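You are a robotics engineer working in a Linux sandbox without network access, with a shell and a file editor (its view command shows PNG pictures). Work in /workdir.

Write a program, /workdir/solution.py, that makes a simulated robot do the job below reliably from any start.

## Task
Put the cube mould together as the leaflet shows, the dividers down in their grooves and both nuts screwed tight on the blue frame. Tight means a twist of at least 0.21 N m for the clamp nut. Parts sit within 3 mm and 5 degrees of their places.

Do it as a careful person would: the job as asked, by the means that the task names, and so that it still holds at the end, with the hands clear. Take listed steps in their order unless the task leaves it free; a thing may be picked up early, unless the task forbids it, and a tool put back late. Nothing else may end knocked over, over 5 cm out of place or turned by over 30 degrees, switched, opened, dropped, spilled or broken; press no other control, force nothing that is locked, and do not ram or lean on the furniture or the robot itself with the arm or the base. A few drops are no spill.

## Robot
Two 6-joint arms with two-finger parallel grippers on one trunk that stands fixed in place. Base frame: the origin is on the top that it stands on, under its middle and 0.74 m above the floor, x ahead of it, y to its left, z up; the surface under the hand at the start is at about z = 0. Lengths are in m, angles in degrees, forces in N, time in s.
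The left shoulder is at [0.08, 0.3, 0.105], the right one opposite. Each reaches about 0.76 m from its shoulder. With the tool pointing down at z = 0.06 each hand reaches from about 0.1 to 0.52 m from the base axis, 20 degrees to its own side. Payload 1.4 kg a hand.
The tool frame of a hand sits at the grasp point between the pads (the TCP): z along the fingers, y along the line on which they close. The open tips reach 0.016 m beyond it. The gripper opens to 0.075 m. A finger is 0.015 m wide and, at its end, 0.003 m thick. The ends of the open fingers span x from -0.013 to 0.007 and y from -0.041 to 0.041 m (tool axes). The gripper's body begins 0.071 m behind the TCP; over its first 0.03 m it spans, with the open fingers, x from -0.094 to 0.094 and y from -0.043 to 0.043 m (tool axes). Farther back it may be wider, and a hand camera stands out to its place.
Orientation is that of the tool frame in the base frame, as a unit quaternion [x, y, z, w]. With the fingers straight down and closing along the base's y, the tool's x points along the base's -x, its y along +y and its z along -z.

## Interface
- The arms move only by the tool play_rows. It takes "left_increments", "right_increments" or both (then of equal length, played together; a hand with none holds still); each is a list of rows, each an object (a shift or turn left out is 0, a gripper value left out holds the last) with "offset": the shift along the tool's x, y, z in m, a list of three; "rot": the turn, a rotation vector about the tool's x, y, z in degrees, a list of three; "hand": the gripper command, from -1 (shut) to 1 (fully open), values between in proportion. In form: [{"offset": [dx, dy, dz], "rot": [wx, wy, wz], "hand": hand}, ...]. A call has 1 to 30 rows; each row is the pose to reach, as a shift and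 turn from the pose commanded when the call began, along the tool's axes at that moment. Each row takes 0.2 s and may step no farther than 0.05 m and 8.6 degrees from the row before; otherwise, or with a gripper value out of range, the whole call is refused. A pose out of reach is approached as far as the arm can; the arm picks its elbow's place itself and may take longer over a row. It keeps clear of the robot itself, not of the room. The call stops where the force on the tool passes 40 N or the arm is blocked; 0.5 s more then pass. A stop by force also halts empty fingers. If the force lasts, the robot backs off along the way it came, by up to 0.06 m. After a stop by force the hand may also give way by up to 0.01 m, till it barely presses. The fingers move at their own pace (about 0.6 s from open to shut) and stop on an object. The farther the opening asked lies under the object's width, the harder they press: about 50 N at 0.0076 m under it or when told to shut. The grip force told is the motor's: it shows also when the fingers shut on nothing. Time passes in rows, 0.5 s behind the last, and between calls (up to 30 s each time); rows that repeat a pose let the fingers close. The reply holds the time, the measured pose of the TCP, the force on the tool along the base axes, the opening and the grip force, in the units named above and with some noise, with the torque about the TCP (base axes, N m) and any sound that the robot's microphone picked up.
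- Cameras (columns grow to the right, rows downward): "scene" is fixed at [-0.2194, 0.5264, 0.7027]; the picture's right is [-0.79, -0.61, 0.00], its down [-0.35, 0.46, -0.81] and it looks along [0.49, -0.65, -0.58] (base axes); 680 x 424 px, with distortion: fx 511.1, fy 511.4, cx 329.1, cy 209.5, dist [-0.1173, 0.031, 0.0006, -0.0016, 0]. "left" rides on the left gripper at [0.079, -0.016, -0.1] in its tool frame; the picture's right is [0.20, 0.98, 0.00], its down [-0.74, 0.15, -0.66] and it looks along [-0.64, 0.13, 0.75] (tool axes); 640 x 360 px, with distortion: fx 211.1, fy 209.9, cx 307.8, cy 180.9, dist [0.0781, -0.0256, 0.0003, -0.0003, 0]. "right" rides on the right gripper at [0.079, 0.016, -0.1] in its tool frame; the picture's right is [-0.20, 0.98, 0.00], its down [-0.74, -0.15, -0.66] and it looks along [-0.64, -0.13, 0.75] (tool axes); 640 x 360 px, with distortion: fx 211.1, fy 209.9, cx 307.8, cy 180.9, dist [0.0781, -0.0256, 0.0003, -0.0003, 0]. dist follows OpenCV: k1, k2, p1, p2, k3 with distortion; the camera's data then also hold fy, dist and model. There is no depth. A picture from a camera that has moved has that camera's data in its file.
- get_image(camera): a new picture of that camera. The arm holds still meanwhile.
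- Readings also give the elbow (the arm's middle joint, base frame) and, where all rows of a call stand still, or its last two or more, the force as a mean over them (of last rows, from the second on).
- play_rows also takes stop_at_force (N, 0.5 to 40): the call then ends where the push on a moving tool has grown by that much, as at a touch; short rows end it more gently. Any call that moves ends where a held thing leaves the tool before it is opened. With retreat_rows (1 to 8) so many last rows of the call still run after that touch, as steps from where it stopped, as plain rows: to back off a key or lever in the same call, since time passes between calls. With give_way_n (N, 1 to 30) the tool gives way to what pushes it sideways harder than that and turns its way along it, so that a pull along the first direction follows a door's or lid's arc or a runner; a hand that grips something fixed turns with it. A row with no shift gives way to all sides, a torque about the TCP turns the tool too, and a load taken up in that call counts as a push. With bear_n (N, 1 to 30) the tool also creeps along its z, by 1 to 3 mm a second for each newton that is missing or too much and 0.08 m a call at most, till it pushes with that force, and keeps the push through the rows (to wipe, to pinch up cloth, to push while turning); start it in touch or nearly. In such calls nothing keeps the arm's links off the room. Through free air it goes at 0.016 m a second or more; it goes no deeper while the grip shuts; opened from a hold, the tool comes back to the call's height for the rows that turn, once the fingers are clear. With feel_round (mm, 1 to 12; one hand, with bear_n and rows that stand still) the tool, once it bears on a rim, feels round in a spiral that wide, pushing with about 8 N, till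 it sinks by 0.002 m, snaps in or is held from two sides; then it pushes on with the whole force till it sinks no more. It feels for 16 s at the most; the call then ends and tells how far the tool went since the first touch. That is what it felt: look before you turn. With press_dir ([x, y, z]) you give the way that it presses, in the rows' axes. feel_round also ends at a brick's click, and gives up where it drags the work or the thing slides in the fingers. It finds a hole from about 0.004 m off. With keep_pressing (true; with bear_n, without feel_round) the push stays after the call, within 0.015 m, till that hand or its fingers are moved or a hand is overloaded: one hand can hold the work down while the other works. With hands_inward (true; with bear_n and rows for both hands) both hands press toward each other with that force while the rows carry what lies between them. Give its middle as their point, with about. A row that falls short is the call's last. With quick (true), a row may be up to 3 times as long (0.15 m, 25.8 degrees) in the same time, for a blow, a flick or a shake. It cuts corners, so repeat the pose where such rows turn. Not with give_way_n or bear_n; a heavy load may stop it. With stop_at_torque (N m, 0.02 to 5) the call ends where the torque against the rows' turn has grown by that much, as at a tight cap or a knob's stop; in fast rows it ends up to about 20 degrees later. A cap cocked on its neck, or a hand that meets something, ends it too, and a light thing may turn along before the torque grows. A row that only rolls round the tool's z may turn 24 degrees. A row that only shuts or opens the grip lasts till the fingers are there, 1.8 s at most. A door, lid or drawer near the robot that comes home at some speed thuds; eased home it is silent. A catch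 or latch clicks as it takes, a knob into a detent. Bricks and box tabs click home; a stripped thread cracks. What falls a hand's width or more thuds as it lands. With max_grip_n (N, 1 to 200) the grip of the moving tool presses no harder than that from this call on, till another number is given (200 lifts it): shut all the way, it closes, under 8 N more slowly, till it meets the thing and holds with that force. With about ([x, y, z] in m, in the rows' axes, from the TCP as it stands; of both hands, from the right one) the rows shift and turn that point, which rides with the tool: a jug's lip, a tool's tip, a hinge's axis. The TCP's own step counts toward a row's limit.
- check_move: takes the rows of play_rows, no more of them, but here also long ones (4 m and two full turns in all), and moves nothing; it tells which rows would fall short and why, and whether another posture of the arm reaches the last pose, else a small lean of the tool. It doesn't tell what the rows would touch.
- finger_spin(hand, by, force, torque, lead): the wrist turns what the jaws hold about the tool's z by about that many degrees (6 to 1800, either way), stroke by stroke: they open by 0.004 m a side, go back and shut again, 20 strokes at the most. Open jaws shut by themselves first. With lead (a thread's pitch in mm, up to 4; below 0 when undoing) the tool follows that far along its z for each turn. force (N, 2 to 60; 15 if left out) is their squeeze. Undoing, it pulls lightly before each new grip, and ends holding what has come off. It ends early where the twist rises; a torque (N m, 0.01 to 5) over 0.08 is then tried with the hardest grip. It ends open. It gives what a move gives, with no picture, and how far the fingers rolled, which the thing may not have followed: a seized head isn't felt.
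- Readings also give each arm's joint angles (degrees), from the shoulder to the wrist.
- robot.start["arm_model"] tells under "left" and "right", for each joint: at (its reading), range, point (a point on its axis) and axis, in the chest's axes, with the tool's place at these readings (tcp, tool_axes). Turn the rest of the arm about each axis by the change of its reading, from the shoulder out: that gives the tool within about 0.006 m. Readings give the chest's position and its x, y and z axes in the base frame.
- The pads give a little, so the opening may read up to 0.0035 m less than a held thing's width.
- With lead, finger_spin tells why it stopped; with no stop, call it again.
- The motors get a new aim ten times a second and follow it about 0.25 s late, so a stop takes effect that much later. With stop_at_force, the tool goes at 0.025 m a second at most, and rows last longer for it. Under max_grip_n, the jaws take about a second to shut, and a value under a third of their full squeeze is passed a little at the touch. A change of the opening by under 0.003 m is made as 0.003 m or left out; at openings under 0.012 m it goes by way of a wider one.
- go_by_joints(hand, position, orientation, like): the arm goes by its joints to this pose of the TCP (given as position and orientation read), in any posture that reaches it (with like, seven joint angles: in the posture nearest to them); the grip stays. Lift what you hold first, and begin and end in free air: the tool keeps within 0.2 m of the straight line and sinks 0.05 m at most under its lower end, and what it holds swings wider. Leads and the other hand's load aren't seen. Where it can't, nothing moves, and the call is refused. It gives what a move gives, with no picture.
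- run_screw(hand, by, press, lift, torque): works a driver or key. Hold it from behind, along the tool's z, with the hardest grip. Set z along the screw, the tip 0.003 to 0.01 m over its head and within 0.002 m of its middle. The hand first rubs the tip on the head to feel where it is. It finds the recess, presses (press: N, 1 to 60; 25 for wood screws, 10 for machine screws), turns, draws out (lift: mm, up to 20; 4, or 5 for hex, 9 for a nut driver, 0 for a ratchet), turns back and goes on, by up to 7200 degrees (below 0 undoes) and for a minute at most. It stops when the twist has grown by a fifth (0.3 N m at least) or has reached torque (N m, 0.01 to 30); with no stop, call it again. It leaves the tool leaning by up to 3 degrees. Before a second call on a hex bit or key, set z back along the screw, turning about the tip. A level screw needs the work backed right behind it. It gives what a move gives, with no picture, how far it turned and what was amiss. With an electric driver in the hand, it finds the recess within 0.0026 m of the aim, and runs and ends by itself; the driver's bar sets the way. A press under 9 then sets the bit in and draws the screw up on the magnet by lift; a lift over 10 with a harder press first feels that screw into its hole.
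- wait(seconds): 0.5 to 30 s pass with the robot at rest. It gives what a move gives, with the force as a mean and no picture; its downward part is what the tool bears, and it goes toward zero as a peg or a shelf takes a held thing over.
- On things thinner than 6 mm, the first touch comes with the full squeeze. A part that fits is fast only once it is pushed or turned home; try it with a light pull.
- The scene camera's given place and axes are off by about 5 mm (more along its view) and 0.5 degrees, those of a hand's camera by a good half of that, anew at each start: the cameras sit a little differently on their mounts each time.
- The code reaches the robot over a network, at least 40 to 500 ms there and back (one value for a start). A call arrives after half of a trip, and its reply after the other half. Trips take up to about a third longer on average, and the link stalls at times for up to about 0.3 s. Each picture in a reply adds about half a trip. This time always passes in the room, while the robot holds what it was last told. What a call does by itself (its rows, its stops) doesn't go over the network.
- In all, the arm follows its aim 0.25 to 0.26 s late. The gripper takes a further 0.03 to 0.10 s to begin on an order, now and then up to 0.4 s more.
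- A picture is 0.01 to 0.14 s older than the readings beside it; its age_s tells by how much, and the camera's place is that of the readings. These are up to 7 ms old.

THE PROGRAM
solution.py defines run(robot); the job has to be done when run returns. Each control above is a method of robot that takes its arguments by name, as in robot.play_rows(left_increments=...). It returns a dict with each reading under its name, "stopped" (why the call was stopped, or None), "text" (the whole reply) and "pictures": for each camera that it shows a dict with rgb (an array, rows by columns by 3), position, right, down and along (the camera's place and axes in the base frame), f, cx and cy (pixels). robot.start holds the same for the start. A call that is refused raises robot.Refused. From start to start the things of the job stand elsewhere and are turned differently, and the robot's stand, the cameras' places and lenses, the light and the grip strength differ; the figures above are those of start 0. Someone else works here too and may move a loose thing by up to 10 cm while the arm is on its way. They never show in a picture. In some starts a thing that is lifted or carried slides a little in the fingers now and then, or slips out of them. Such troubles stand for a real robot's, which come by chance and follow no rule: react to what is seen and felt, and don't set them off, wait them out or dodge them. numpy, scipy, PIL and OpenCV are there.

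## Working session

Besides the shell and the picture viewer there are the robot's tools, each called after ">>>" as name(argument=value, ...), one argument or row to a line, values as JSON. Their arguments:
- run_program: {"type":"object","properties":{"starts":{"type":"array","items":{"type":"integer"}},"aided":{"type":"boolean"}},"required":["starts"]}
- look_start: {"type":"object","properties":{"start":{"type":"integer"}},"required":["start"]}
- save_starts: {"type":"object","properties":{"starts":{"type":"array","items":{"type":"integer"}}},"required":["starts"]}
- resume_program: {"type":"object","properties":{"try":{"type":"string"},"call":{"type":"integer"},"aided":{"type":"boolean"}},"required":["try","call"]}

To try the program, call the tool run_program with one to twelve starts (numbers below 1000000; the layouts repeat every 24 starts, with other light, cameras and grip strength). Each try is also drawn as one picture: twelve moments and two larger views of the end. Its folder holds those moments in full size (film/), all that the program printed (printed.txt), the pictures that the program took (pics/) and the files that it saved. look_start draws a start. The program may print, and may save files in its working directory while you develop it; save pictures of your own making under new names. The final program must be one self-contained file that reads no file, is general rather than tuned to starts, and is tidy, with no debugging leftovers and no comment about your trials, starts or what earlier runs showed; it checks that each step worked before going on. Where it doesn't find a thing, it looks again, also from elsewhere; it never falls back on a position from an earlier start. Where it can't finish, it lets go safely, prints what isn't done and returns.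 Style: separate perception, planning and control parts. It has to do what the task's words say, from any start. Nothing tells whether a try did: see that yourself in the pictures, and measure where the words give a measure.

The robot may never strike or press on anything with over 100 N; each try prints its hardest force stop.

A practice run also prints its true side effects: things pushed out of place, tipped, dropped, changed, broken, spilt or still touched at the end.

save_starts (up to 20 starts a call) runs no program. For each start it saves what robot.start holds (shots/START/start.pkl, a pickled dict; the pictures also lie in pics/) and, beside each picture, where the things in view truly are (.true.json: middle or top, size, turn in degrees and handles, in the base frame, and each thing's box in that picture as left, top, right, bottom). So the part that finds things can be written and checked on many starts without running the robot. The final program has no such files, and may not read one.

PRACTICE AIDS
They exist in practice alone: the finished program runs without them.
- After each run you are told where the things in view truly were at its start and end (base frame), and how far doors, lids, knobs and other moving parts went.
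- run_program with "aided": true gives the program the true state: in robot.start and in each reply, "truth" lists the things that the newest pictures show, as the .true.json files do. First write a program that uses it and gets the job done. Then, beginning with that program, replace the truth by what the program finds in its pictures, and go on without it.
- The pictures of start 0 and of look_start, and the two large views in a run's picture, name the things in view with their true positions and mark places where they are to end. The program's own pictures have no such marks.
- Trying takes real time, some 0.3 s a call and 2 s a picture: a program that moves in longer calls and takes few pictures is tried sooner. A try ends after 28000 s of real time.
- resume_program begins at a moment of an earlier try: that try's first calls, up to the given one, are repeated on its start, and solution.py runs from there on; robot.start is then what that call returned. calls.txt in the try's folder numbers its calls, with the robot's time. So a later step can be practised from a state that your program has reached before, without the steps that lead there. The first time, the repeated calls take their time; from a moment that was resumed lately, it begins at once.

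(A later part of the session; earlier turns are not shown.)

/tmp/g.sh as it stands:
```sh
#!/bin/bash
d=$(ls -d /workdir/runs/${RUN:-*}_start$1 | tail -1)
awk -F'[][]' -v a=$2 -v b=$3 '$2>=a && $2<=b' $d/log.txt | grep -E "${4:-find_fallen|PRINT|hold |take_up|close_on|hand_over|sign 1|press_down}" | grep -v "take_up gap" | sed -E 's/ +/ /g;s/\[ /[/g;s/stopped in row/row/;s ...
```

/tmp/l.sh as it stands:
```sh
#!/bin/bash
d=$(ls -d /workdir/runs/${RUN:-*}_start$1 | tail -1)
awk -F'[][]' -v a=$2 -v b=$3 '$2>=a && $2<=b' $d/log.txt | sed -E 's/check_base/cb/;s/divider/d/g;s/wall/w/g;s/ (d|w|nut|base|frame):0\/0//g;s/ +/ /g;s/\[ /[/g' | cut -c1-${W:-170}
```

```bash
cd /workdir; cat src/e_planning.py
```

```text
# ======================================================================================
# Planning: free space and routes
# ======================================================================================

LIMIT_ROOM = 2.5 * DEG
FAR = 0.04
TRAVEL_ROOM = 0.014
SELF_ROOM = 0.004
OVERHANG = 0.09


def map_room(world, top):
    """Notes the table and the room that counts as free: a little beyond the table, and where the arms now are."""
    world.table = Solids([apply(top, prism(rectangle(*TABLE_SIZE), -1, 2))])
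    outlines = [apply(top, prism(rectangle(*np.add(TABLE_SIZE, 2 * OVERHANG)), 0, 0))[:, :2]]
    outlines += [circle(radius + 0.04, x, y, 8) for side in SIDES
                 for x, y, _, radius in arm_balls(arm_frames(side, world.joints[side]))]
    world.room = Solids([prism(np.vstack(outlines), -1, 2)])
    world.parking = {side: parking_postures(world, side) for side in SIDES}


class Space:
    """What one arm, with a given opening and its load, has to keep clear of."""

    def __init__(self, world, side, gap, ignored=()):
        self.world, self.side = world, side
        things = [thing for thing in world.things if thing not in ignored]
        self.bare_hand = hand_balls(side, gap)
        self.hand = np.vstack([self.bare_hand] + [moved_balls(world.local_pose(thing), thing.shape.balls)
                                                  for thing in things if thing.parent == side])
        obstacles = [(thing.shape.solids, world.pose(thing), np.clip(1.5 * world.doubt(thing.root, side) - 5 * MM, 0, 0.03))
                     for thing in things if thing.parent != side]
        obstacles += [(solids, np.eye(4), SELF_ROOM) for solids in (TRUNK, *PEDESTALS.values())]
        self.obstacles = [(solids, inverse(frame), margin) for solids, frame, margin in obstacles]
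        self.lows = np.array([apply(frame, solids.corners).min(0) - FAR - margin for solids, frame, margin in obstacles])
        self.highs = np.array([apply(frame, solids.corners).max(0) + FAR + margin for solids, frame, margin in obstacles])
        other = other_side(side)
        self.other_arm = [arm_balls(world.true_frames(other, joints))
                          for joints in (world.parking[other][0], world.joints[other])]

    def clearance(self, joints, travelling=True):
        """The least distance of the arm from anything, up to FAR, and from postures that the robot has refused.

        At work the fingers may come close to the table, and the other arm is parked.
        """
        frames = self.world.true_frames(self.side, joints)
        hand, links = moved_balls(frames[-1], self.hand), link_balls(frames)
        heights = hand[:, 2] - hand[:, 3] - self.world.floor * travelling
        least = heights[travelling | (hand[:, 3] > 0) | (heights < 0)].min(initial=FAR)
        for rows in (hand, links):
            low, high = (rows[:, :3] - rows[:, 3:]).min(0), (rows[:, :3] + rows[:, 3:]).max(0)
            for index in np.flatnonzero(((low < self.highs) & (high > self.lows)).all(1)):
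                solids, local, margin = self.obstacles[index]
                if rows is hand or solids is not PEDESTALS[self.side]:
                    least = solids.clearance(moved_balls(local, rows), least + margin) - margin
        coarse = np.vstack([hand[::4], links])
        return min(least, ball_gap(hand, links[:UPPER_ARM_BALLS]) - SELF_ROOM, 0.65 * self.read_gap(joints) - MM,
                   ball_gap(coarse, self.other_arm[travelling]) - 0.02, self.world.room.depth(coarse),
                   *(travel_length(joints, refused) - 0.015 for refused in self.world.refused[self.side]))

    def read_gap(self, joints):
        """The distance of the hand from the robot's body as the robot itself reckons it, from the motors."""
        hand = moved_balls(arm_frames(self.side, joints)[-1], self.bare_hand)
        return min(solids.clearance(hand, 2 * FAR) for solids in (TRUNK, PEDESTALS[self.side]))

    def passable(self, start, end, rooms):
        """Whether the straight way in joint space is free; the room asked for may be less at its ends."""
        length = travel_length(start, end)
        count = int(length / 0.012) + 2
        for index in sorted(range(1, count), key=lambda index: -(index & -index)):
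            share = index / count
            wanted = min(TRAVEL_ROOM, rooms[0] + 0.08 * share * length, rooms[1] + 0.08 * (1 - share) * length)
            if self.clearance(start + share * (end - start)) < wanted:
                return False
        return True

    def route(self, start, goal):
        """Joint angles to pass through from start to goal, or None. Two trees of free ways grow till they meet."""
        trees = [[([end], self.clearance(end) - 1.5 * MM)] for end in (start, goal)]
        if self.passable(start, goal, [tree[0][1] for tree in trees]):
            return [goal]
        for via in self.detours(start, goal):
            room = self.clearance(via)
            if room < TRAVEL_ROOM + 2 * MM:
                continue
            ways = []
            for tree in trees:
                nearest = tree[:1] + sorted(tree[1:], key=lambda branch: travel_length(branch[0][-1], via))[:2]
                way = next((way + [via] for way, last in nearest if self.passable(way[-1], via, (last, room))), None)
                if way:
                    tree.append((way, room))
                    ways.append(way)
            if len(ways) == 2:
                return ways[0][1:] + ways[1][-2::-1]
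        return None

    def detours(self, start, goal):
        """Postures above and nearer than the two ends, the shortest detours first, and then folded ones."""
        random = np.random.default_rng(0)
        vias = []
        for share in random.choice([0.0, 0.5, 1.0], 400):
            tool = arm_frames(self.side, start + share * (goal - start))[-1]
            outward = unit((tool[:3, 3] - FOOT[self.side]) * (1, 1, 0))
            size = random.uniform(0.1, 1)
            shift = Z * random.uniform(0.03, 0.16) - outward * random.uniform(0, 0.16) + random.normal(0, 0.025, 3)
            lean = np.cross(outward, Z) * random.uniform(-0.1, 0.6) + Z * random.normal(0, 0.4)
            via = arm_joints(self.side, pose(turn(lean * size ** 2) @ tool[:3, :3], tool[:3, 3] + shift * size))
            if joint_room(via) > LIMIT_ROOM:
                vias.append(via)
        vias.sort(key=lambda via: travel_length(start, via) + travel_length(via, goal))
        high = [np.r_[folded(self.side, swing)[:5], roll] for swing in np.linspace(start[0], goal[0], 5)
                for roll in (start[5], goal[5], 0)]
        return vias[:50] + high + vias[50:]


def travel_length(start, end):
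    """About how far the farthest part of the arm moves between two postures."""
    return np.linalg.norm((end - start) * (0.45, 0.4, 0.35, 0.25, 0.18, 0.14))


def folded(side, swing, lean=5 * DEG, out=0.2):
    """A posture with the hand high up and close to the arm's foot."""
    outward = turn(Z * swing)
    return arm_joints(side, pose(outward @ turn(-Y * lean) @ DOWN, FOOT[side] + outward @ (out, 0, 0.185)))


def parking_postures(world, side):
    """The postures in which an arm may wait, first those that are turned farthest from the work."""
    outward = np.sign(FOOT[side][1]) * DEG
    postures = [folded(side, 85 * outward, out=0.26)] + [folded(side, swing * outward) for swing in range(75, 0, -10)]
    return [joints for joints in postures if world.room.depth(arm_balls(arm_frames(side, joints))) > 0.005] + [folded(side, 0)]


# ======================================================================================
# Planning: where to look from
# ======================================================================================

def viewpoints(world, side, points, distances, random):
    """Free postures from which the hand's camera sees the points, the most telling and nearest first."""
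    middle, rated = points.mean(0), []
    swing = np.arctan2(*(middle - FOOT[side])[1::-1])
    mount = MOUNT[side]
    blockers = [(PALM, np.eye(4))] + [(FINGER, finger) for finger in finger_poses(world.gaps[side])]
    blockers += [(thing.shape.solids, world.local_pose(thing)) for thing in [world.load(side)] if thing]
    for _ in range(700):
        lean, yaw, roll = random.uniform((-10, -25, -115), (55, 25, 115)) * DEG
        rotation = turn(Z * swing) @ turn(-Y * lean) @ turn(X * yaw) @ turn(Z * roll) @ DOWN
        sight = mount[:3, :3] @ unit(np.array([random.uniform(-0.5, 0.5), random.uniform(-0.55, -0.3), 1]))
        distance = random.uniform(*distances)
        tool = pose(rotation, middle - rotation @ (mount[:3, 3] + sight * distance))
        joints = world.joints_for(side, tool)
        if joint_room(joints) < LIMIT_ROOM or tool[2, 3] < TIP + world.floor + 0.02:
            continue
        local = apply(inverse(tool), points)
        seen = apply(inverse(mount), local)
        shown = (np.abs(seen[:, :2]) < seen[:, 2:] * (1.3, 0.76)).all(1)
        for solids, frame in blockers:
            shown &= ~solids.hide(apply(inverse(frame), local), apply(inverse(frame), mount[:3, 3]), 3 * MM)
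        steepness = -(rotation @ sight)[2]
        rated.append((0.5 * travel_length(world.joints[side], joints) + distance - shown.mean() - 0.8 * steepness, joints))
    space = Space(world, side, world.gaps[side])
    return (joints for _, joints in sorted(rated, key=lambda entry: entry[0]) if space.clearance(joints) >= 0.02)


def nearest_side(position):
    return min(SIDES, key=lambda side: np.linalg.norm(position - FOOT[side]))


# ======================================================================================
# Planning: grasps and transfers
# ======================================================================================

Pinch = collections.namedtuple("Pinch", "width opening release")
PAD_MIDDLE, PAD_END = np.array([-3, 0, 0]) * MM, np.array([0.5, 0, 10]) * MM


class Grasp:
    """An arm's tool pose in the frame of a thing, with the width gripped and the openings to take and to release."""

    def __init__(self, side, tool, pinch, cost=0.0):
        self.side, self.tool, self.pinch, self.cost = side, tool, pinch, cost


def tool_at(spot, yaw, lean, lowest=1.5 * MM, held=PAD_MIDDLE):
    """The tool pose that has its held point at a spot, raised so that the fingers stay above the lowest level."""
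    rotation = turn(Z * yaw * DEG) @ turn(Y * lean * DEG) @ DOWN
    tool = pose(rotation, spot - rotation @ held)
    return raised(tool, max(0.0, lowest - apply(tool, FINGER.corners)[:, 2].min()))


def grasps_from_above(shape, pinch, spots, yaws, leans, lies=((0, 0),), lowest=(1.5 * MM,), held=PAD_MIDDLE):
    """Grasps of a thing that lies in one of some ways. A spot is x, y, z and a cost, and the cheapest come first."""
    tools = [(inverse(shape.lying(*lie)) @ tool_at(spot, yaw, lean, level, held), cost + (lean / 20) ** 2 + (level - lowest[0]) / MM)
             for (*spot, cost), yaw, lean, lie, level in itertools.product(spots, yaws, leans, lies, lowest)]
    return [Grasp(side, tool, pinch, cost) for tool, cost in sorted(tools, key=lambda entry: entry[1]) for side in SIDES
            if shape.solids.clearance(moved_balls(tool, WRIST_BALLS), FAR) > 4 * MM]


class Handling:
    """How a kind of thing is handled.

    It is the same again after each of the turns. It is mounted with one of the grasps; the rescues are
    for when it has fallen over, and it may be left in one of the halfway lies while it is being set upright.
    """

    def __init__(self, turns, grasps, rescues, halfway=()):
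        self.turns, self.grasps, self.rescues, self.halfway = turns, grasps, rescues, halfway
        self.pinch = grasps[0].pinch

    def turns_from_above(self, frame, grasp):
        """The turns of a thing at this pose with which the grasp comes from above."""
        _, closing, pointing = (frame[2, :3] @ np.array(self.turns)[:, :3, :3] @ grasp.tool[:3, :3]).T
        return list(itertools.compress(self.turns, (pointing < -0.45) & (np.abs(closing) < 0.65)))


LEANS = sorted(range(-54, 55, 6), key=abs)
BOTH_WAYS, SHALLOW = (0, 180), (0.8 * MM, 2.5 * MM)


def wall_handling():
    def spots(height):
        return [(x * MM, 0, height, abs(x) / 10) for x in (0, 15, -15, 30, -30, 55, -55)]
    across_width, across_height = Pinch(WALL_WIDTH, 0.042, 0.028), Pinch(WALL_HEIGHT, FULL_GAP, FULL_GAP)
    return Handling([np.eye(4)], grasps_from_above(WALL, across_width, spots(0.037), BOTH_WAYS, LEANS),
                    grasps_from_above(WALL, across_height, spots(0.0), BOTH_WAYS, (0, 15, -15, 30, -30, 42, -42), [(90, 0), (-90, 0)])
                    + grasps_from_above(WALL, across_width, spots(0.037), BOTH_WAYS, (0, 24, -24), [(180, 0)]))


def divider_handling():
    top_spots = [(0, y * MM, 0.048, abs(y) / 7) for y in (0, 7, -7)]
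    flat_spots = [(x * MM, 0, 0, abs(x) / 10) for x in (0, 12, -12)]
    across_thickness = Pinch(DIVIDER_THICK, 0.022, 0.014)
    return Handling(DIVIDER.half_turns(), grasps_from_above(DIVIDER, across_thickness, top_spots, [90], LEANS[:11]),
                    grasps_from_above(DIVIDER, Pinch(DIVIDER_WIDTH, FULL_GAP, 0.07), flat_spots, [0], LEANS, [(0, 90)], SHALLOW)
                    + grasps_from_above(DIVIDER, Pinch(WALL_HEIGHT, 0.072, 0.065), [(0, 0, 0, 2)], [90], LEANS[:9], [(0, 90)], SHALLOW)
                    + grasps_from_above(DIVIDER, across_thickness, [(0, 0, 0.05, 0)], [90], LEANS, [(90, 0)]), [(0, 90), (90, 0)])


def frame_handling():
    def rail_grasps(*xs):
        return grasps_from_above(FRAME, Pinch(0.016, 0.04, 0.026), [(x * MM, 0.033, 0, abs(x) / 10) for x in xs], BOTH_WAYS, LEANS[:15])
    return Handling(FRAME.half_turns(), rail_grasps(0), rail_grasps(25, -25, 50, -50))


def nut_handling():
    wide, narrow = Pinch(2 * NUT_RADIUS, 0.052, 0.042), Pinch(2 * NUT_RADIUS, 0.038, 0.038)
    rescues = [grasp for pinch, cost in ((wide, 0), (narrow, 2)) for height, lie in ((0.011, (0, 0)), (0.005, (180, 0)))
               for grasp in grasps_from_above(NUT, pinch, [(0, 0, height, cost)], [0], LEANS, [lie], held=PAD_END)]
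    rescues += grasps_from_above(NUT, narrow, [(0.003, 0, NUT_RADIUS, 2)], BOTH_WAYS, LEANS[:5], [(0, 90)], held=PAD_END)
    return Handling([flat_pose(0, 0, yaw * DEG) for yaw in range(0, 360, 20)],
                    grasps_from_above(NUT, wide, [(0, 0, 0.02, 0)], [0], LEANS), rescues, [(0, 90)])


HANDLING = {WALL: wall_handling(), DIVIDER: divider_handling(), FRAME: frame_handling(), NUT: nut_handling()}
NUT_PINCH = HANDLING[NUT].pinch
LIFT, SAG, STAND_OFF = 0.042, 0.012, 0.09


def reach_cost(world, side, tools):
    """Grows as these tool poses come near the ends of the arm's reach; infinite beyond."""
    room = np.inf
    for tool in tools:
        room = min(room, joint_room(world.joints_for(side, tool)))
        if room < 1.5 * DEG:
            return np.inf
    return 2 * max(0.0, 1 - room / (12 * DEG)) ** 3


def crowding_cost(space, tools):
    """Grows as the arm comes near other things at these tool poses; infinite where it would touch them."""
    least = min(space.clearance(space.world.joints_for(space.side, tool), travelling=False) for tool in tools)
    return np.inf if least < 0.5 * MM else 4 * max(0.0, 1 - least / 0.008) ** 3


class Station:
    """A pose at which a thing is taken up or else set down, relative to a parent, and the height to come from."""

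    def __init__(self, planner, parent, local, rise=LIFT, taking=False):
        self.planner, self.parent, self.local, self.rise, self.taking = planner, parent, local, rise, taking
        self.frame = planner.world.pose(parent) @ local
        self.options, self.rating = functools.cache(self.options), functools.cache(self.rating)

    def tools(self, grasp, variant, heights):
        return [hovering(self.frame @ variant @ grasp.tool, height) for height in heights]

    def options(self, grasp):
        """The reach costs of a grasp for the thing's equal turns that are in reach, the least first."""
        def cost(variant, heights):
            return reach_cost(self.planner.world, grasp.side, self.tools(grasp, variant, heights))
        costs = [(max(cost(variant, (self.rise, 0)), min(cost(variant, [self.rise + SAG]), 3)), variant)
                 for variant in self.planner.handling.turns_from_above(self.frame, grasp)]
        return sorted((entry for entry in costs if entry[0] < np.inf), key=lambda entry: entry[0])

    def bound(self, grasp):
        return self.options(grasp)[0][0] if self.options(grasp) else np.inf

    def rating(self, grasp):
        """The whole cost of a grasp here, and the turn of the thing that goes with it."""
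        best = np.inf, None
        for cost, variant in self.options(grasp):
            if cost < best[0]:
                space = self.planner.space(grasp.side, grasp.pinch.opening if self.taking else grasp.pinch.release)
                cost += crowding_cost(space, self.tools(grasp, variant, np.linspace(0, self.rise, 3)))
                best = min(best, (cost, variant), key=lambda entry: entry[0])
        return best


class Transfer:
    """One arm's way of taking a thing from a station (None if it is in the hand) to another."""

    def __init__(self, thing, grasp, start, goal):
        self.thing, self.grasp, self.goal = thing, grasp, goal
        start_cost, self.start_turn = start.rating(grasp) if start else (0.0, None)
        goal_cost, self.goal_turn = goal.rating(grasp) if start_cost < np.inf else (np.inf, None)
        self.cost = grasp.cost + start_cost + goal_cost


class Planner:
    """Plans how one thing gets to a goal, directly or by way of a free spot on the table."""

    def __init__(self, world, thing):
        self.world, self.thing, self.handling = world, thing, HANDLING[thing.shape]
        self.space = functools.cache(lambda side, gap: Space(world, side, gap, [thing]))
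        if thing.parent in SIDES:
            self.start, self.grasps = None, [Grasp(thing.parent, inverse(world.local_pose(thing)), thing.pinch)]
        else:
            self.start = Station(self, thing.parent, world.local_pose(thing), taking=True)
            self.grasps = self.handling.grasps + self.handling.rescues * thing.fallen

    def between(self, grasps, start, goals):
        """The cheapest transfer from the start to one of the goals, or None."""
        best, least = None, np.inf
        for grasp, goal in itertools.product(grasps, goals):
            if grasp.cost < least and grasp.cost + goal.bound(grasp) + (start.bound(grasp) if start else 0) < least:
                transfer = Transfer(self.thing, grasp, start, goal)
                if transfer.cost < least:
                    best, least = transfer, transfer.cost
        return best

    def direct(self, goals):
        return self.between(self.grasps, self.start, goals)

    def usable(self, grasps, stations, lie=None):
        """The first few grasps that can be had at one of the stations, and in a lie on the table if one is given."""
        grasps = (grasp for grasp in grasps if (not lie or self.handling.turns_from_above(self.thing.shape.lying(*lie), grasp))
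                  and any(not station or station.rating(grasp)[0] < np.inf for station in stations))
        return list(itertools.islice(grasps, 120 if self.thing.fallen else 16))

    def staged(self, goals, most=np.inf, lie=(0, 0)):
        """The first of two transfers that cost less than the most, or None."""
        grasps = self.usable(self.grasps, [self.start], lie)
        onward = self.usable(self.handling.grasps + self.handling.rescues * any(lie), goals, lie)
        best, found = None, 0
        for frame in self.free_spots(lie) if onward and grasps else []:
            first = self.between(grasps, self.start, [Station(self, None, frame)])
            second = first and self.between(onward, Station(self, None, frame, taking=True), goals)
            if second and first.cost + second.cost < most:
                best, most = first, first.cost + second.cost
            found += bool(second)
            if found >= (8 if self.thing.fallen else 25):
                break
        return best

    def room_for(self, frame):
        """How far the thing at this pose would be from all others, up to FAR."""
        return min(solids.clearance(moved_balls(local @ frame, self.thing.shape.balls), FAR)
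                   for solids, local, _ in self.space(SIDES[0], FULL_GAP).obstacles)

    def free_spots(self, lie=(0, 0)):
        """Some hundred poses on the table with room round them, in a mixed order."""
        shape, table = self.thing.shape, self.world.table
        spots = np.random.default_rng(0).uniform((0.08, table.low[1], -np.pi), (*table.high[:2], np.pi), (8000, 3))
        frames = (flat_pose(x, y, yaw) @ shape.lying(*lie) for x, y, yaw in spots
                  if min(np.hypot(*((x, y) - FOOT[side][:2])) for side in SIDES) < 0.45)
        return itertools.islice((frame for frame in frames if table.depth(balls(apply(frame, shape.solids.corners))) > 0.08
                                 and self.room_for(frame) > 0.022), 400)

    def set_aside(self, lie=(0, 0)):
        """A cheap transfer to any free spot, or None."""
        grasps = self.usable(self.grasps, [self.start], lie)
        transfers = (self.between(grasps, self.start, [Station(self, None, frame)]) for frame in self.free_spots(lie))
        return min(itertools.islice(filter(None, transfers), 8), key=lambda transfer: transfer.cost, default=None)

    def by_halfway(self):
        """The first of two transfers that set a fallen thing upright on the table, or None."""
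        uprights = [Station(self, None, frame) for frame in itertools.islice(self.free_spots(), 10)]
        return next(filter(None, (self.staged(uprights, lie=lie) for lie in self.handling.halfway)), None)


def plan_next(world, things, parent, places):
    """The transfer to begin with, to get the things to the places, and its place (None for the table)."""
    planners = [Planner(world, thing) for thing in things]
    goals = [[Station(planner, parent, place.local, place.approach) for place in places] for planner in planners]
    direct = [[planner.direct([goal]) if goes_directly(planner.thing) else None for goal in row]
              for planner, row in zip(planners, goals)]
    costs = np.array([[min(transfer.cost, 8.0) if transfer else 8.0 for transfer in row] for row in direct])
    for row, column in sorted(zip(*linear_sum_assignment(costs)), key=lambda pair: costs[pair]):
        transfer = direct[row][column]
        if costs[row, column] > 2.5 and (things[row].shape is not DIVIDER or not transfer):
            staging = planners[row].staged(goals[row], transfer.cost - 1.5 if transfer else np.inf)
            if staging:
                return staging, None
        if transfer:
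            return transfer, places[column]
    return ((planners[0].set_aside() or planners[0].by_halfway()) if things[0].fallen else None), None


def goes_directly(thing):
    """A fallen wall or nut could be the wrong way round, so it is first stood on the table and looked at."""
    return not thing.fallen or thing.shape in (DIVIDER, FRAME)


class Handover:
    """One hand holds a thing at a pose in the air, and the other takes it from there with a mounting grasp."""

    def __init__(self, planner, giving, taking, frame):
        self.thing, self.giving, self.taking, self.frame = planner.thing, giving, taking, frame
        world = planner.world
        self.ways = {grasp: [drawn_back(frame @ grasp.tool, share * STAND_OFF) for share in (1, 0.5, 0.2, 0)]
                     for grasp in (giving, taking)}
        self.cost = giving.cost + taking.cost + 3 * tilt_of(frame @ taking.tool) + 10 * frame[2, 3]
        for grasp, tools in self.ways.items():
            self.cost += reach_cost(world, grasp.side, tools) if self.cost < np.inf else 0

    def free(self, planner):
        """Whether the arms keep clear of each other and of everything else."""
        world, arms = planner.world, []
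        for grasp, tools in self.ways.items():
            if crowding_cost(planner.space(grasp.side, grasp.pinch.opening), tools) > 0:
                return False
            postures = [world.true_frames(grasp.side, world.joints_for(grasp.side, tool)) for tool in tools]
            hand = hand_balls(grasp.side, grasp.pinch.opening)
            fine = np.vstack([np.vstack([moved_balls(frames[-1], hand), link_balls(frames)]) for frames in postures])
            arms.append((fine, fine[:len(fine) // len(tools)], arm_balls(postures[-1])))
        (first, first_far, first_near), (second, second_far, second_near) = arms
        apart = min(ball_gap(first_far, second_near), ball_gap(second_far, first_near))
        return planner.room_for(self.frame) > 0.03 and apart > 0.02 and ball_gap(first, second) > 0.012


def plan_handover(world, thing):
    """The cheapest of many handovers that are tried at random, or None."""
    planner, random, handovers = Planner(world, thing), np.random.default_rng(0), []
    givings = planner.usable(planner.grasps, [planner.start])
    takings = {side: [grasp for grasp in planner.handling.grasps[:200] if grasp.side != side] for side in SIDES}
    for giving in random.choice(givings, 20000 * bool(givings)):
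        taking = random.choice(takings[giving.side])
        rotation = turn(random.normal(0, 0.5, 3)) @ turn(Z * random.uniform(-np.pi, np.pi)) @ DOWN
        frame = pose(rotation, random.uniform((0.15, -0.22, 0.11), (0.45, 0.22, 0.24))) @ inverse(taking.tool)
        handovers.append(Handover(planner, giving, taking, frame))
    handovers = sorted((handover for handover in handovers if handover.cost < np.inf), key=lambda handover: handover.cost)
    return next((handover for handover in handovers[:1500] if handover.free(planner)), None)


def plan_strokes(world, nut, seat, step):
    """The arm that can turn a nut farthest in one stroke, and its tool poses in the frame of the nut's seat."""
    best, count = (0.0, None, []), round(2 * np.pi / step)
    spaces = {side: Space(world, side, NUT_PINCH.release, [nut]) for side in SIDES}
    for lean, side in itertools.product(LEANS, SIDES):
        if 1 - abs(lean) / 60 < best[0]:
            break
        tools = [flat_pose(0, 0, -index * step) @ tool_at(Z * 0.02, 0, lean, 4 * MM) for index in range(count)]
        free = [reach_cost(world, side, [seat @ tool]) < 0.8 and crowding_cost(spaces[side], [seat @ tool]) < 2
                for tool in tools]
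        for first in (index for index in range(count) if free[index] and not free[index - 1]):
            length = next(length for length in range(count) if not free[(first + length) % count])
            stroke = [tools[(first + index) % count] for index in range(length)]
            merit = min(length * step / (230 * DEG), 1) * (1 - abs(lean) / 60)
            if merit > best[0] and length >= 6 and stroke_entry(world, side, seat, stroke) is not None:
                best = merit, side, stroke
    return best[1:]


def stroke_entry(world, side, seat, stroke):
    """The index of the first tool pose of a stroke that the hand can come down to from above, or None."""
    space = Space(world, side, NUT_PINCH.release)
    for index, tool in enumerate(stroke):
        hover = raised(seat @ tool, 0.03)
        if reach_cost(world, side, [hover]) < np.inf and crowding_cost(space, [hover]) < 0.5:
            return index
    return None
```

```bash
cd /workdir; RUN=026 /tmp/g.sh 130 0 900 "find_fallen|PRINT|hold |take_up|close_on|hand_over|put_in" | head -50
```

```text
[35] hold wall left cost 0.1 -> base (0.000,0.033,0.012,0) up [0. 0. 1.]
[35] take_up wall left lean 0 at [3. -0. 37.] width 16 fallen False
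[43] close_on True gap 0.0158 miss [0.6 0. 0.9 0.1 0.1 0.2]
[44]  INJECT wall (0.412,0.211,0.030,88)
[46]  the wall is no longer in the hand
[57] ff 3 wall [407. 214. 25.] up [0. 0. 1.] [[412, 206, 25, 0]]
[61] ff 5 wall [407. 212. 25.] up [0. 0. 1.] [[412, 206, 25, 0]]
[63] hold wall left cost 0.0 -> base (0.000,0.033,0.012,0) up [0. 0. 1.]
[63] take_up wall left lean 0 at [3. -0. 37.] width 16 fallen False
[72] close_on True gap 0.0158 miss [0.5 -0.3 2. 0.1 -0.3 0. ]
[90] put_in wall [-0. -0.1 0.1 0. 0. 0.1]
[90] hold wall left cost 0.4 -> base (0.000,-0.033,0.012,180) up [0. 0. 1.]
[90] take_up wall left lean 12 at [-2.93 0. 36.38] width 16 fallen False
[97] close_on True gap 0.0158 miss [-0.6 0. 0.4 -0. -0.1 -0. ]
[117] put_in wall [0.1 0. 0. -0. -0. -0. ]
[117] hold divider right cost 1.0 -> base (0.028,0.000,0.012,0) up [0. 0. 1.]
[117] take_up divider right lean 12 at [-0. -2.93 47.38] width 6 fallen False
[125] close_on True gap 0.0056 miss [-0.9 -0.3 0.2 0.1 0.2 0. ]
[128]  INJECT divider (0.299,-0.161,0.105,87)
[130]  the divider is no longer in the hand
[139] ff 3 divider [313. -208. 11.] up [0.96 0.27 0.01] [[326, -212, 11, 90]]
[143] ff 5 divider [315. -207. 12.] up [-0.95 -0.3 -0. ] [[326, -212, 11, 90]]
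[143] hold divider right cost 2.0 -> table (0.164,0.071,0.003,71) up [-1. 0. 0.]
[143] take_up divider right lean 18 at [-13.8 -3. 25. ] width 50 fallen True
[150] close_on True gap 0.049 miss [-0.4 -0.6 1.9 0. -0.2 0.2]
[172] ff 3 divider [171. 90. 3.] up [1. -0.01 0. ] [[179, 84, 3, 90]]
[176] ff 5 divider [172. 91. 3.] up [1. 0. -0.] [[179, 84, 3, 90]]
[176] hold divider left cost 4.4 -> table (0.450,0.264,0.000,16) up [0. 0. 1.]
[176] take_up divider left lean 36 at [-14.27 0. 34.57] width 57 fallen True
[184] close_on True gap 0.056 miss [2.8 -1.1 0.4 0.4 1.6 -0.1]
[202] ff 3 divider [462. 261. 25.] up [-0.01 -0. 1. ] [[465, 257, 25, 0]]
[206] ff 5 divider [461. 262. 25.] up [-0.01 -0. 1. ] [[465, 257, 25, 0]]
[206] hold divider left cost 0.3 -> base (0.084,0.000,0.012,0) up [0. 0. 1.]
[206] take_up divider left lean 6 at [-0. -2.98 47.69] width 6 fallen True
[213] close_on True gap 0.0056 miss [-0.5 -0.1 1.4 0.1 -0. 0.2]
[239] put_in divider [-0.4 0.1 -0. 0.1 -0.1 0.3]
[239] hold divider right cost 0.6 -> base (0.028,0.000,0.012,0) up [0. 0. 1.]
[239] take_up divider right lean 6 at [-0. -2.98 47.69] width 6 fallen False
[247] close_on True gap 0.0056 miss [-0. -0.2 -0.2 0. 0. -0. ]
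[316] hold divider right cost 0.0 -> table (0.409,-0.084,0.000,155) up [0. 0. 1.]
[324]  the divider does not go into its place
[334] ff 3 divider [411. -83. 25.] up [0. 0. 1.] [[420, -90, 25, 0]]
[338] ff 5 divider [410. -84. 25.] up [-0.01 -0. 1. ] [[420, -90, 25, 0]]
[338] hold divider right cost 0.2 -> base (0.028,0.000,0.012,0) up [0. 0. 1.]
[338] take_up divider right lean 6 at [-0. -2.98 47.69] width 6 fallen True
[345] close_on True gap 0.0056 miss [0.3 0.1 0.6 0. -0.1 0. ]
[412] hold divider right cost 0.0 -> table (0.409,-0.084,0.000,155) up [0. 0. 1.]
[420]  the divider does not go into its place
[430] ff 3 divider [410. -86. 25.] up [-0.01 -0. 1. ] [[419, -92, 25, 0]]
[434] ff 5 divider [409. -85. 25.] up [-0.01 -0. 1. ] [[419, -92, 25, 0]]
```

```bash
cd /workdir; RUN=026 /tmp/l.sh 130 206 316 | head -70
```

```text
[206] sign 5 0.79
[206] find_fallen 5 d [461. 262. 25.] up [-0.01 -0. 1. ] [[465.0, 257.0, 25.0, 0]]
[206] hold d left cost 0.3 -> base (0.084,0.000,0.012,0) up [0. 0. 1.]
[206] take_up d left lean 6 at [-0. -2.98 47.69] width 6 fallen True
[208] sign 1 0.47
[213] close_on True gap 0.0056 miss [-0.5 -0.1 1.4 0.1 -0. 0.2]
[215] take_up gap 0.0056 sag [0.45 -0.1 4.81] F [2. -0.3 -0.6] M [0.06 -0.02 0. ]
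[217] cb base:135/135 w:230/234 w:178/182 
[219] load True d:62/66 [-0.7 0.8 -0.8]
[219] cb base:66/66 w:210/213 w:209/211 
[222] load True d:63/68 [-0.8 0.9 -0.7]
[222] cb base:55/56 w:215/225 w:204/216 
[224] work_in True depth [4.25] miss [0.2 -0.4 0.6 0. -0.2 0.1] F [1.4 -0.6 -1.2]
[226] work_in True depth [8.31 3.07] miss [0.7 -2.3 2.6 -1.3 -0.4 0.1] F [-0.9 1.3 -1.5]
[228] load True d:49/53 [-0.8 0.9 -0.9]
[228] cb base:68/68 w:204/207 w:198/203 
[229] work_in True depth [2.59] miss [-0. -1.8 4.4 -0.7 -0.2 -0.2] F [0.4 0.1 -0.4]
[230] work_in True depth [1.77] miss [0.1 -1.7 5.2 -0.8 -0.1 -0.1] F [-0.3 -0.6 -1. ]
[231] work_in True depth [0.98] miss [0.1 -1.8 6. -0.8 -0.1 -0.1] F [-0.9 0.5 -0.6]
[232] work_in True depth [2.28] miss [-0.1 -1.5 4.7 -0.8 -0.1 -0.1] F [0.5 -1.2 -0.8]
[233] work_in True depth [1.98] miss [-0.3 -1.5 5. -0.8 -0.1 -0.1] F [-0.4 -0.1 -0.8]
[234] work_in True depth [2.77] miss [-0.3 -1.4 4.2 -0.8 -0.1 -0.1] F [1.9 -1.2 -0.5]
[235] press_down miss [0.2 -1.6 -1.6 -0.8 -0.1 -0.1] F [-0.1 0.1 2. ]
[239] cb d:49/49 base:68/69 w:211/213 w:209/213 d:49/49 [-0.1 0. -0.2 0.3 -0.4 -0.1]
[239] cb base:68/68 w:212/213 w:209/213 d:48/48 
[239] put_in d [-0.4 0.1 -0. 0.1 -0.1 0.3]
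[239] search []
[239] search []
[239] hold d right cost 0.6 -> base (0.028,0.000,0.012,0) up [0. 0. 1.]
[239] take_up d right lean 6 at [-0. -2.98 47.69] width 6 fallen False
[242] spot right holder (0.247,-0.362,-0.000,-95) [0.2 0.6 0. -0. 0. 0.1]
[247] close_on True gap 0.0056 miss [-0. -0.2 -0.2 0. 0. -0. ]
[249] take_up gap 0.0056 sag [0.51 0. 2.9 ] F [-0.6 -0.1 -2.6] M [0. 0. 0.02]
[251] cb base:61/92 w:146/233 w:107/183 d:2/55 
[253] load True d:67/70 [1.3 0.2 -0.3]
[253] cb base:42/96 w:145/242 w:126/204 d:1/64 
[257] load True d:67/70 [1.3 0.3 -0.5]
[257] cb base:35/86 w:143/237 w:121/203 d:1/60 
[264] work_in False depth [-0.84] miss [1.4 -1.6 5.8 -0.3 -1. -0.2] F [-0.1 -0.9 -0.6]
[267] load True d:67/70 [1.3 0.2 -0.4]
[267] cb base:44/98 w:146/244 w:128/204 d:1/63 
[270] load True d:66/70 [1.3 -0. -0.5]
[270] cb base:67/118 w:142/237 w:122/200 d:0/63 
[272] work_in True depth [4.76] miss [-1.4 1.9 0.1 0.4 0.7 -0.1] F [-0.6 0.3 -1.6]
[279] work_in False depth [-0.93 4.41] miss [1.5 2.5 6.6 1.4 -0.6 0.4] F [-1.5 -0.6 0.2]
[283] cb base:68/133 w:159/237 w:116/186 d:2/57 
[285] load True d:67/70 [1.5 0. -0.7]
[285] cb base:42/95 w:144/240 w:130/202 d:1/63 
[289] load True d:67/70 [1.4 -0. -0.8]
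[289] cb base:37/87 w:144/239 w:124/204 d:2/60 
[298] work_in False depth [-0.43] miss [1.4 -1.4 5.4 -0.2 -0.8 -0.2] F [-1.1 -0.7 0.6]
[302] load True d:67/70 [1.5 -0.1 -0.6]
[302] cb base:46/99 w:147/243 w:126/209 d:0/63 
[305] load True d:66/70 [1.5 -0.3 -0.6]
[305] cb base:69/121 w:145/238 w:128/201 d:0/63 
[314] work_in False depth [-0.47] miss [1.3 1.4 5.3 -0. -0.9 0.3] F [-1.2 -1.2 0. ]
[316] hold d right cost 0.0 -> table (0.409,-0.084,0.000,155) up [0. 0. 1.]
```

```bash
cd /workdir; cat src/c_perception.py
```

```text
# ======================================================================================
# Perception: pictures
# ======================================================================================

def wood_colour(rgb):
    """The colour of the lit table top in a picture, or None if too little of it shows."""
    pixels = rgb[::4, ::4].reshape(-1, 3).astype(float) + 1
    green, blue = pixels[:, 1] / pixels[:, 0], pixels[:, 2] / pixels[:, 0]
    warm = (green > 0.68) & (green < 0.97) & (blue > 0.38) & (blue < 0.8) & (blue < 0.86 * green) & (pixels[:, 0] > 60)
    if warm.mean() < 0.04:
        return None
    pixels = pixels[warm & (blue < np.percentile(blue[warm], 20) + 0.06)]
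    return np.median(pixels[pixels[:, 0] >= np.percentile(pixels[:, 0], 40)], axis=0)


class View:
    """One picture with its lens; the colours are counted against the wood of the table."""

    def __init__(self, camera, picture, wood, gap):
        self.camera, self.gap = camera, gap
        self.told = pose(np.array([picture["right"], picture["down"], picture["along"]]).T, picture["position"])
        self.told[:3, :3] = Rotation.from_matrix(self.told[:3, :3]).as_matrix()
        self.focal = np.array([picture["f"], picture.get("fy", picture["f"])])
        self.centre = np.array([picture["cx"], picture["cy"]])
        self.lens = np.array(picture.get("dist", np.zeros(5)), float)
        self.colours = (picture["rgb"] / wood).astype(np.float32)
        self.glare = picture["rgb"][..., 0] >= 245
        grey = cv2.cvtColor(picture["rgb"], cv2.COLOR_RGB2GRAY).astype(np.float32)
        self.softened = self.colours + ((cv2.GaussianBlur(grey, (0, 0), SOFT) - grey)[..., None] / wood).astype(np.float32)
        self.size = np.array(self.colours.shape[1::-1])
        self.widest = 1.15 * np.sum((self.size / 2 / self.focal) ** 2)
        self.tints = {}

    def tint(self, name):
        if name not in self.tints:
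            self.tints[name] = cv2.GaussianBlur((self.softened if name == "brass" else self.colours) @ np.float32(TINTS[name]), (0, 0), 0.6)
        return self.tints[name]

    def project(self, points):
        """Pixels of points given in the camera's frame; far outside the picture if they are not in view."""
        depth = np.maximum(points[:, 2], 1e-3)
        x, y = points[:, 0] / depth, points[:, 1] / depth
        square = x * x + y * y
        capped = np.minimum(square, self.widest)
        k1, k2, p1, p2, k3 = self.lens
        gain = 1 + capped * (k1 + capped * (k2 + capped * k3))
        x, y = (x * gain + 2 * p1 * x * y + p2 * (capped + 2 * x * x),
                y * gain + 2 * p2 * x * y + p1 * (capped + 2 * y * y))
        pixels = np.c_[x, y] * self.focal + self.centre
        pixels[(points[:, 2] < 0.01) | (square > self.widest)] = -1e4
        return pixels

    def rays(self, pixels):
        """The directions in the camera's frame in which these pixels look."""
        flat = cv2.undistortPoints(((pixels - self.centre) / self.focal)[:, None], np.eye(3), self.lens)
        return np.c_[flat[:, 0], np.ones(len(pixels))]

    def contains(self, pixels, border=3):
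        return ((pixels > border) & (pixels < self.size - 1 - border)).all(1)

    def find_edges(self, tint, pixels, normals, reach):
        """Where within reach along each normal the tint falls off most steeply, and by how much."""
        steps = np.arange(-reach.max() - 1, reach.max() + 1.25, 0.5)
        line = pixels[:, None] + normals[:, None] * steps[:, None]
        across = normals[:, None, ::-1] * (0.8, -0.8)
        profile = sum(cv2.remap(self.tint(tint), (line + side * across).astype(np.float32), None, cv2.INTER_CUBIC,
                                borderMode=cv2.BORDER_REPLICATE) for side in (-1, 0, 1)) / 3
        fall = profile[:, :-2] - profile[:, 2:]
        before, here, after, steps = fall[:, :-2], fall[:, 1:-1], fall[:, 2:], steps[2:-2]
        nearness = 1 - 0.6 * (steps / reach[:, None]) ** 2
        merit = np.where((here >= before) & (here >= after) & (nearness >= 0.4), here * nearness, 0)
        best = np.arange(len(pixels)), merit.argmax(1)
        bend = np.minimum(before[best] - 2 * here[best] + after[best], -1e-6)
        offsets = steps[best[1]] + np.clip(0.25 * (before[best] - after[best]) / bend, -0.5, 0.5)
        return offsets, np.where(merit[best] > 0, here[best], 0)


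# ======================================================================================
# Perception: the estimate of the arms' errors and of the things' poses
# ======================================================================================

def spread(shift, angle):
    """Standard deviations of a pose from millimetres and degrees, each one number or three."""
    return np.r_[np.broadcast_to(shift, 3) * MM, np.broadcast_to(angle, 3) * DEG]


def resting(shift, angle):
    return spread((shift, shift, 0.15), (0.05, 0.05, angle))


ARM_ERRORS = {"foot": spread(5, (1, 1, 0.5)), "zero": np.array([1.5, 1.5, 1.5, 3, 3, 3]) * DEG,
              "play": np.array([0.2, 0.15, 0.15, 0.25, 0.25, 0.25]) * DEG, "mount": spread(2.5, 0.35)}
EDGE_NOISE = 0.3
SWELL = 0.3
SOFT = 1.3
EDGE_STRENGTH = 0.035
SEARCH_STEPS = (35, 22, 12, 7, 4, 2.5, 2)


class Thing:
    """A thing whose pose is kept relative to what carries it: the table (None), a hand or another thing."""

    def __init__(self, shape):
        self.shape = shape
        self.parent, self.local, self.pivot = None, np.eye(4), np.zeros(3)
        self.lost, self.fallen, self.pinch = True, False, None

    @property
    def root(self):
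        """The thing that this one sits in, or else itself."""
        return self.parent.root if isinstance(self.parent, Thing) else self


class Match:
    """The edges of one thing as found in one picture."""

    def __init__(self, thing, edges, normals, found, strength):
        self.thing, self.edges, self.normals, self.found, self.strength = thing, edges, normals, found, strength
        self.misses = np.full(len(edges), np.inf)

    @property
    def agreeing(self):
        return (np.abs(self.misses) < 0.8) & (self.strength > EDGE_STRENGTH)

    @property
    def share(self):
        return self.agreeing.mean() if len(self.edges) else 0.0


class World:
    """A Kalman filter over named blocks of errors: of the arms, the cameras and the things."""

    def __init__(self):
        self.slots, self.error, self.covariance = {}, np.zeros(0), np.zeros((0, 0))
        self.listed, self.joints, self.gaps, self.wood = [], {}, {}, {}
        self.fingers = Thing(None)
        self.table, self.room, self.floor = None, None, 0.0
        self.parking, self.refused = {}, {side: [] for side in SIDES}
        self.reset(self.fingers, spread(1, 1))
        self.reset("scene", spread((5, 5, 9), 0.5))
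        for side, (name, sigma) in itertools.product(SIDES, ARM_ERRORS.items()):
            self.reset((side, name), sigma)
        for camera in SIDES + ("scene",):
            self.reset((camera, "fringe"), np.full(len(TINTS), 0.25))

    def reset(self, block, sigma):
        if block not in self.slots:
            self.slots[block] = np.arange(len(sigma)) + len(self.error)
            self.error = np.pad(self.error, (0, len(sigma)))
            self.covariance = np.pad(self.covariance, (0, len(sigma)))
        self.fade(block, 0.0, sigma)

    def fade(self, block, keep, sigma):
        """Keeps that share of what is known of a block and adds new uncertainty."""
        slots = self.slots[block]
        self.error[slots] *= keep
        self.covariance[slots] *= np.reshape(keep, (-1, 1))
        self.covariance[:, slots] *= keep
        self.covariance[slots, slots] += sigma ** 2

    def loosen(self, block, sigma):
        self.fade(block, 1.0, sigma)

    def value(self, block):
        return self.error[self.slots[block]]

    @property
    def things(self):
        """The things whose places are known."""
        return [thing for thing in self.listed if not thing.root.lost]

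    def load(self, side):
        """The thing in a hand, or None."""
        return next((thing for thing in self.things if thing.parent == side), None)

    def family(self, thing):
        return [member for member in self.listed if member.root is thing]

    def add(self, shape):
        """Lists a thing that has yet to be found."""
        self.listed.append(Thing(shape))
        self.reset(self.listed[-1], spread(1, 1))
        return self.listed[-1]

    def put(self, thing, parent, local, sigma):
        """Notes anew where a thing is, relative to its parent."""
        thing.parent, thing.local, thing.lost = parent, local, False
        thing.pivot = np.zeros(3) if parent in SIDES else apply(local, thing.shape.solids.centre) * (1, 1, 0)
        thing.pivot[2] = 0 if parent in SIDES else apply(local, thing.shape.solids.corners)[:, 2].min()
        self.reset(thing, sigma)
        return thing

    def snapshot(self):
        return self.error.copy(), self.covariance.copy(), [dict(vars(thing)) for thing in self.listed]

    def restore(self, snapshot):
        self.error, self.covariance = snapshot[0].copy(), snapshot[1].copy()
        for thing, state in zip(self.listed, snapshot[2]):
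            vars(thing).update(state)

    def note_joints(self, side, joints):
        """The play of a joint is forgotten as the joint moves on."""
        travel = np.abs(joints - self.joints.get(side, joints))
        keep = np.exp(-np.minimum(travel / (4 * DEG), 0.25) - np.linalg.norm(travel) / (40 * DEG))
        self.fade((side, "play"), keep, ARM_ERRORS["play"] * np.sqrt(1 - keep ** 2))
        self.joints[side] = joints

    def view(self, camera, picture):
        wood = wood_colour(picture["rgb"])
        self.wood[camera] = self.wood.get(camera, np.array([180.0, 150.0, 105.0])) if wood is None else wood
        view = View(camera, picture, self.wood[camera], self.gaps.get(camera))
        if camera in SIDES:
            view.joints = arm_joints(camera, view.told @ inverse(MOUNT[camera]))
            self.note_joints(camera, view.joints)
        return view

    def true_frames(self, side, joints):
        """Where the arm's joints and tool really are when the motors read these angles."""
        foot = nudge(self.value((side, "foot")), FOOT[side])
        angles = joints + self.value((side, "zero")) + self.value((side, "play"))
        return [foot @ frame for frame in arm_frames(side, angles)]

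    def joints_for(self, side, tool):
        """The motor angles that really bring the tool to this pose, or None."""
        angles = arm_joints(side, inverse(nudge(self.value((side, "foot")), FOOT[side])) @ tool)
        return None if angles is None else angles - self.value((side, "zero")) - self.value((side, "play"))

    def pose(self, item):
        """The pose of a tool (by its side) or a thing."""
        return self.locate(item)[0]

    def local_pose(self, thing):
        return nudge(self.value(thing), thing.pivot) @ thing.local

    def locate(self, item):
        """The pose of a tool or a thing, and its twist per unit of each error."""
        if item is None:
            return np.eye(4), np.zeros((6, len(self.error)))
        if item in SIDES:
            slope = np.zeros((6, len(self.error)))
            *frames, tool = self.true_frames(item, self.joints[item])
            axes = np.array([frame[:3, :3] @ axis for frame, axis in zip(frames, JOINT_AXES)])
            screws = np.c_[np.cross([frame[:3, 3] for frame in frames], axes), axes].T
            slope[:, self.slots[item, "zero"]] = slope[:, self.slots[item, "play"]] = screws
            slope[:, self.slots[item, "foot"]] = twists(np.eye(3), FOOT[item])
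            return tool, slope
        parent, slope = self.locate(item.parent)
        slope[:, self.slots[item]] = twists(parent[:3, :3], apply(parent, item.pivot + self.value(item)[:3]))
        return parent @ self.local_pose(item), slope

    def doubt(self, thing, side):
        """The standard deviation of a thing's place as an arm has it, in the worst direction."""
        frame, slope = self.locate(thing)
        slope = slope - self.locate(side)[1]
        slope[:, self.slots[side, "play"]] = 0
        slope = slope[:3] + np.cross(slope[3:].T, frame[:3, 3]).T
        return np.sqrt(np.linalg.eigvalsh(slope @ self.covariance @ slope.T)[-1])

    def locate_camera(self, view):
        if view.camera in SIDES:
            tool, slope = self.locate(view.camera)
            block, told = (view.camera, "mount"), tool @ MOUNT[view.camera]
        else:
            block, told, slope = "scene", view.told, np.zeros((6, len(self.error)))
        camera = told @ nudge(self.value(block))
        slope[:, self.slots[block]] = twists(camera[:3, :3], camera[:3, 3])
        return camera, slope

    def hidden(self, view, eye, points, ignored=(), margin=1.2 * MM):
        """Which points are hidden from the eye by the robot or by a known thing."""
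        blockers = [(thing.shape.solids, self.pose(thing), margin) for thing in self.things if thing not in ignored]
        blockers += [(solids, np.eye(4), margin + 5 * MM) for solids in (TRUNK, *PEDESTALS.values())]
        hidden = np.zeros(len(points), bool)
        for side in SIDES:
            frames = self.true_frames(side, self.joints[side])
            rows = arm_balls(frames)
            if side == view.camera or self.load(side):
                blockers += [(FINGER, frames[-1] @ finger, margin + 0.6 * MM) for finger in finger_poses(self.gaps[side])]
                blockers += [(PALM, frames[-1], margin + 2 * MM)]
                rows = rows[:UPPER_ARM_BALLS] if side == view.camera else link_balls(frames)
            hidden |= balls_hide(rows + (0, 0, 0, margin + 6 * MM), points, eye[:3, 3])
        sights = unit(points - eye[:3, 3])
        for solids, frame, margin in blockers:
            towards = apply(frame, solids.centre) - eye[:3, 3]
            near = (np.linalg.norm(np.cross(sights, towards), axis=1) < solids.radius + 2 * margin) & ~hidden
            if near.any():
                local = inverse(frame)
                hidden[near] = solids.hide(apply(local, points[near]), apply(local, eye[:3, 3]), margin)
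        return hidden

    def visible_edges(self, view, thing):
        """The edge samples of a thing that should show in the picture, thinned to the picture's grain."""
        camera, frame = self.locate_camera(view)[0], self.pose(thing)
        edges, eye = thing.shape.edges, apply(inverse(frame), camera[:3, 3])
        sight = unit(eye - edges[:, :3])
        face, flank = (sight * edges[:, 6:9]).sum(1), (sight * edges[:, 9:12]).sum(1)
        edges = edges[np.choose(edges[:, 13].astype(int), [face * flank < 0, face > 0.12, True])]
        pixels = view.project(apply(inverse(camera) @ frame, edges[:, :3]))
        _, first = np.unique((pixels // 2) @ (1, 4096) + edges[:, 12] / 8, return_index=True)
        edges = edges[first[view.contains(pixels[first])]]
        if thing is self.fingers:
            return edges
        edges = edges[~thing.shape.solids.hide(edges[:, :3], eye, -0.4 * MM)]
        in_front = edges[:, :3] + 3 * MM * unit(eye - edges[:, :3])
        return edges[~self.hidden(view, camera, apply(frame, in_front), [thing])]

    def linearise(self, view, thing, edges, normals=None):
        """Expected pixels of edge samples, their outward normals, and how they move with the errors."""
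        (camera, camera_slope), (frame, thing_slope) = self.locate_camera(view), self.locate(thing)
        relative = inverse(camera) @ frame
        points = apply(relative, edges[:, :3])
        pixels = view.project(points)
        rates = np.stack([view.project(points + axis * 1e-5) - pixels for axis in np.eye(3)], axis=2) / 1e-5
        if normals is None:
            def seen(directions):
                return np.einsum("nij,nj->ni", rates, directions @ relative[:3, :3].T)
            normals = unit(seen(edges[:, 3:6]))[:, ::-1] * (1, -1)
            outward = edges[:, 9:12] + edges[:, 6:9] * (edges[:, 13:14] == OUTLINE)
            normals *= np.where((seen(outward) * normals).sum(1) < 0, -1, 1)[:, None]
        pull = np.einsum("ni,nij->nj", normals, rates) @ camera[:3, :3].T
        slope = np.c_[pull, np.cross(apply(frame, edges[:, :3]), pull)] @ (thing_slope - camera_slope)
        fringe = self.slots[view.camera, "fringe"][edges[:, 12].astype(int)]
        slope[np.arange(len(edges)), fringe] = 1
        return pixels + normals * self.error[fringe, None], normals, slope

    def observe_fingers(self, view):
        """Finds out how the camera sits on its hand from the open fingers in its picture."""
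        self.fingers.shape = fingers_shape(view.gap)
        self.observe(view, [self.put(self.fingers, view.camera, np.eye(4), spread(0.15, 0.1))])

    def match(self, view, thing, limit):
        edges = self.visible_edges(view, thing)
        pixels, normals, slope = self.linearise(view, thing, edges)
        reach = np.clip(3 * np.sqrt(((slope @ self.covariance) * slope).sum(1)) + 1, 2, limit)
        offsets, strength = np.zeros((2, len(edges)))
        for tint in np.unique(edges[:, 12]).astype(int):
            chosen = edges[:, 12] == tint
            offsets[chosen], strength[chosen] = view.find_edges(TINT_NAMES[tint], pixels[chosen], normals[chosen],
                                                                reach[chosen])
        return Match(thing, edges, normals, pixels + normals * offsets[:, None], strength)

    def observe(self, view, things, widest=12):
        """Fits the things' edges to a picture, from coarse to fine, and updates the whole estimate."""
        prior, information = self.error.copy(), np.linalg.inv(self.covariance)
        for limit in [limit for limit in SEARCH_STEPS if limit <= widest]:
            matches = [self.match(view, thing, limit) for thing in things]
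            for tolerance in (limit / 2, limit / 4, max(limit / 8, 0.4)):
                normal, gradient = information.copy(), information @ (prior - self.error)
                for match in matches:
                    pixels, _, slope = self.linearise(view, match.thing, match.edges, match.normals)
                    match.misses = ((match.found - pixels) * match.normals).sum(1)
                    weights = np.clip(match.strength / EDGE_STRENGTH - 0.7, 0, 2) / 2
                    weights *= (1 + (match.misses / tolerance / 1.5) ** 2) ** -2
                    weights /= (1 + weights.sum() / 80) * max(EDGE_NOISE, limit / 10) ** 2
                    common = weights / (weights.sum() + SWELL ** -2)
                    normal += slope.T @ ((slope - common @ slope) * weights[:, None])
                    gradient += slope.T @ ((match.misses - common @ match.misses) * weights)
                self.error = self.error + np.linalg.solve(normal, gradient)
        self.covariance = np.linalg.inv(normal)
        self.covariance = (self.covariance + self.covariance.T) / 2
        return matches
```

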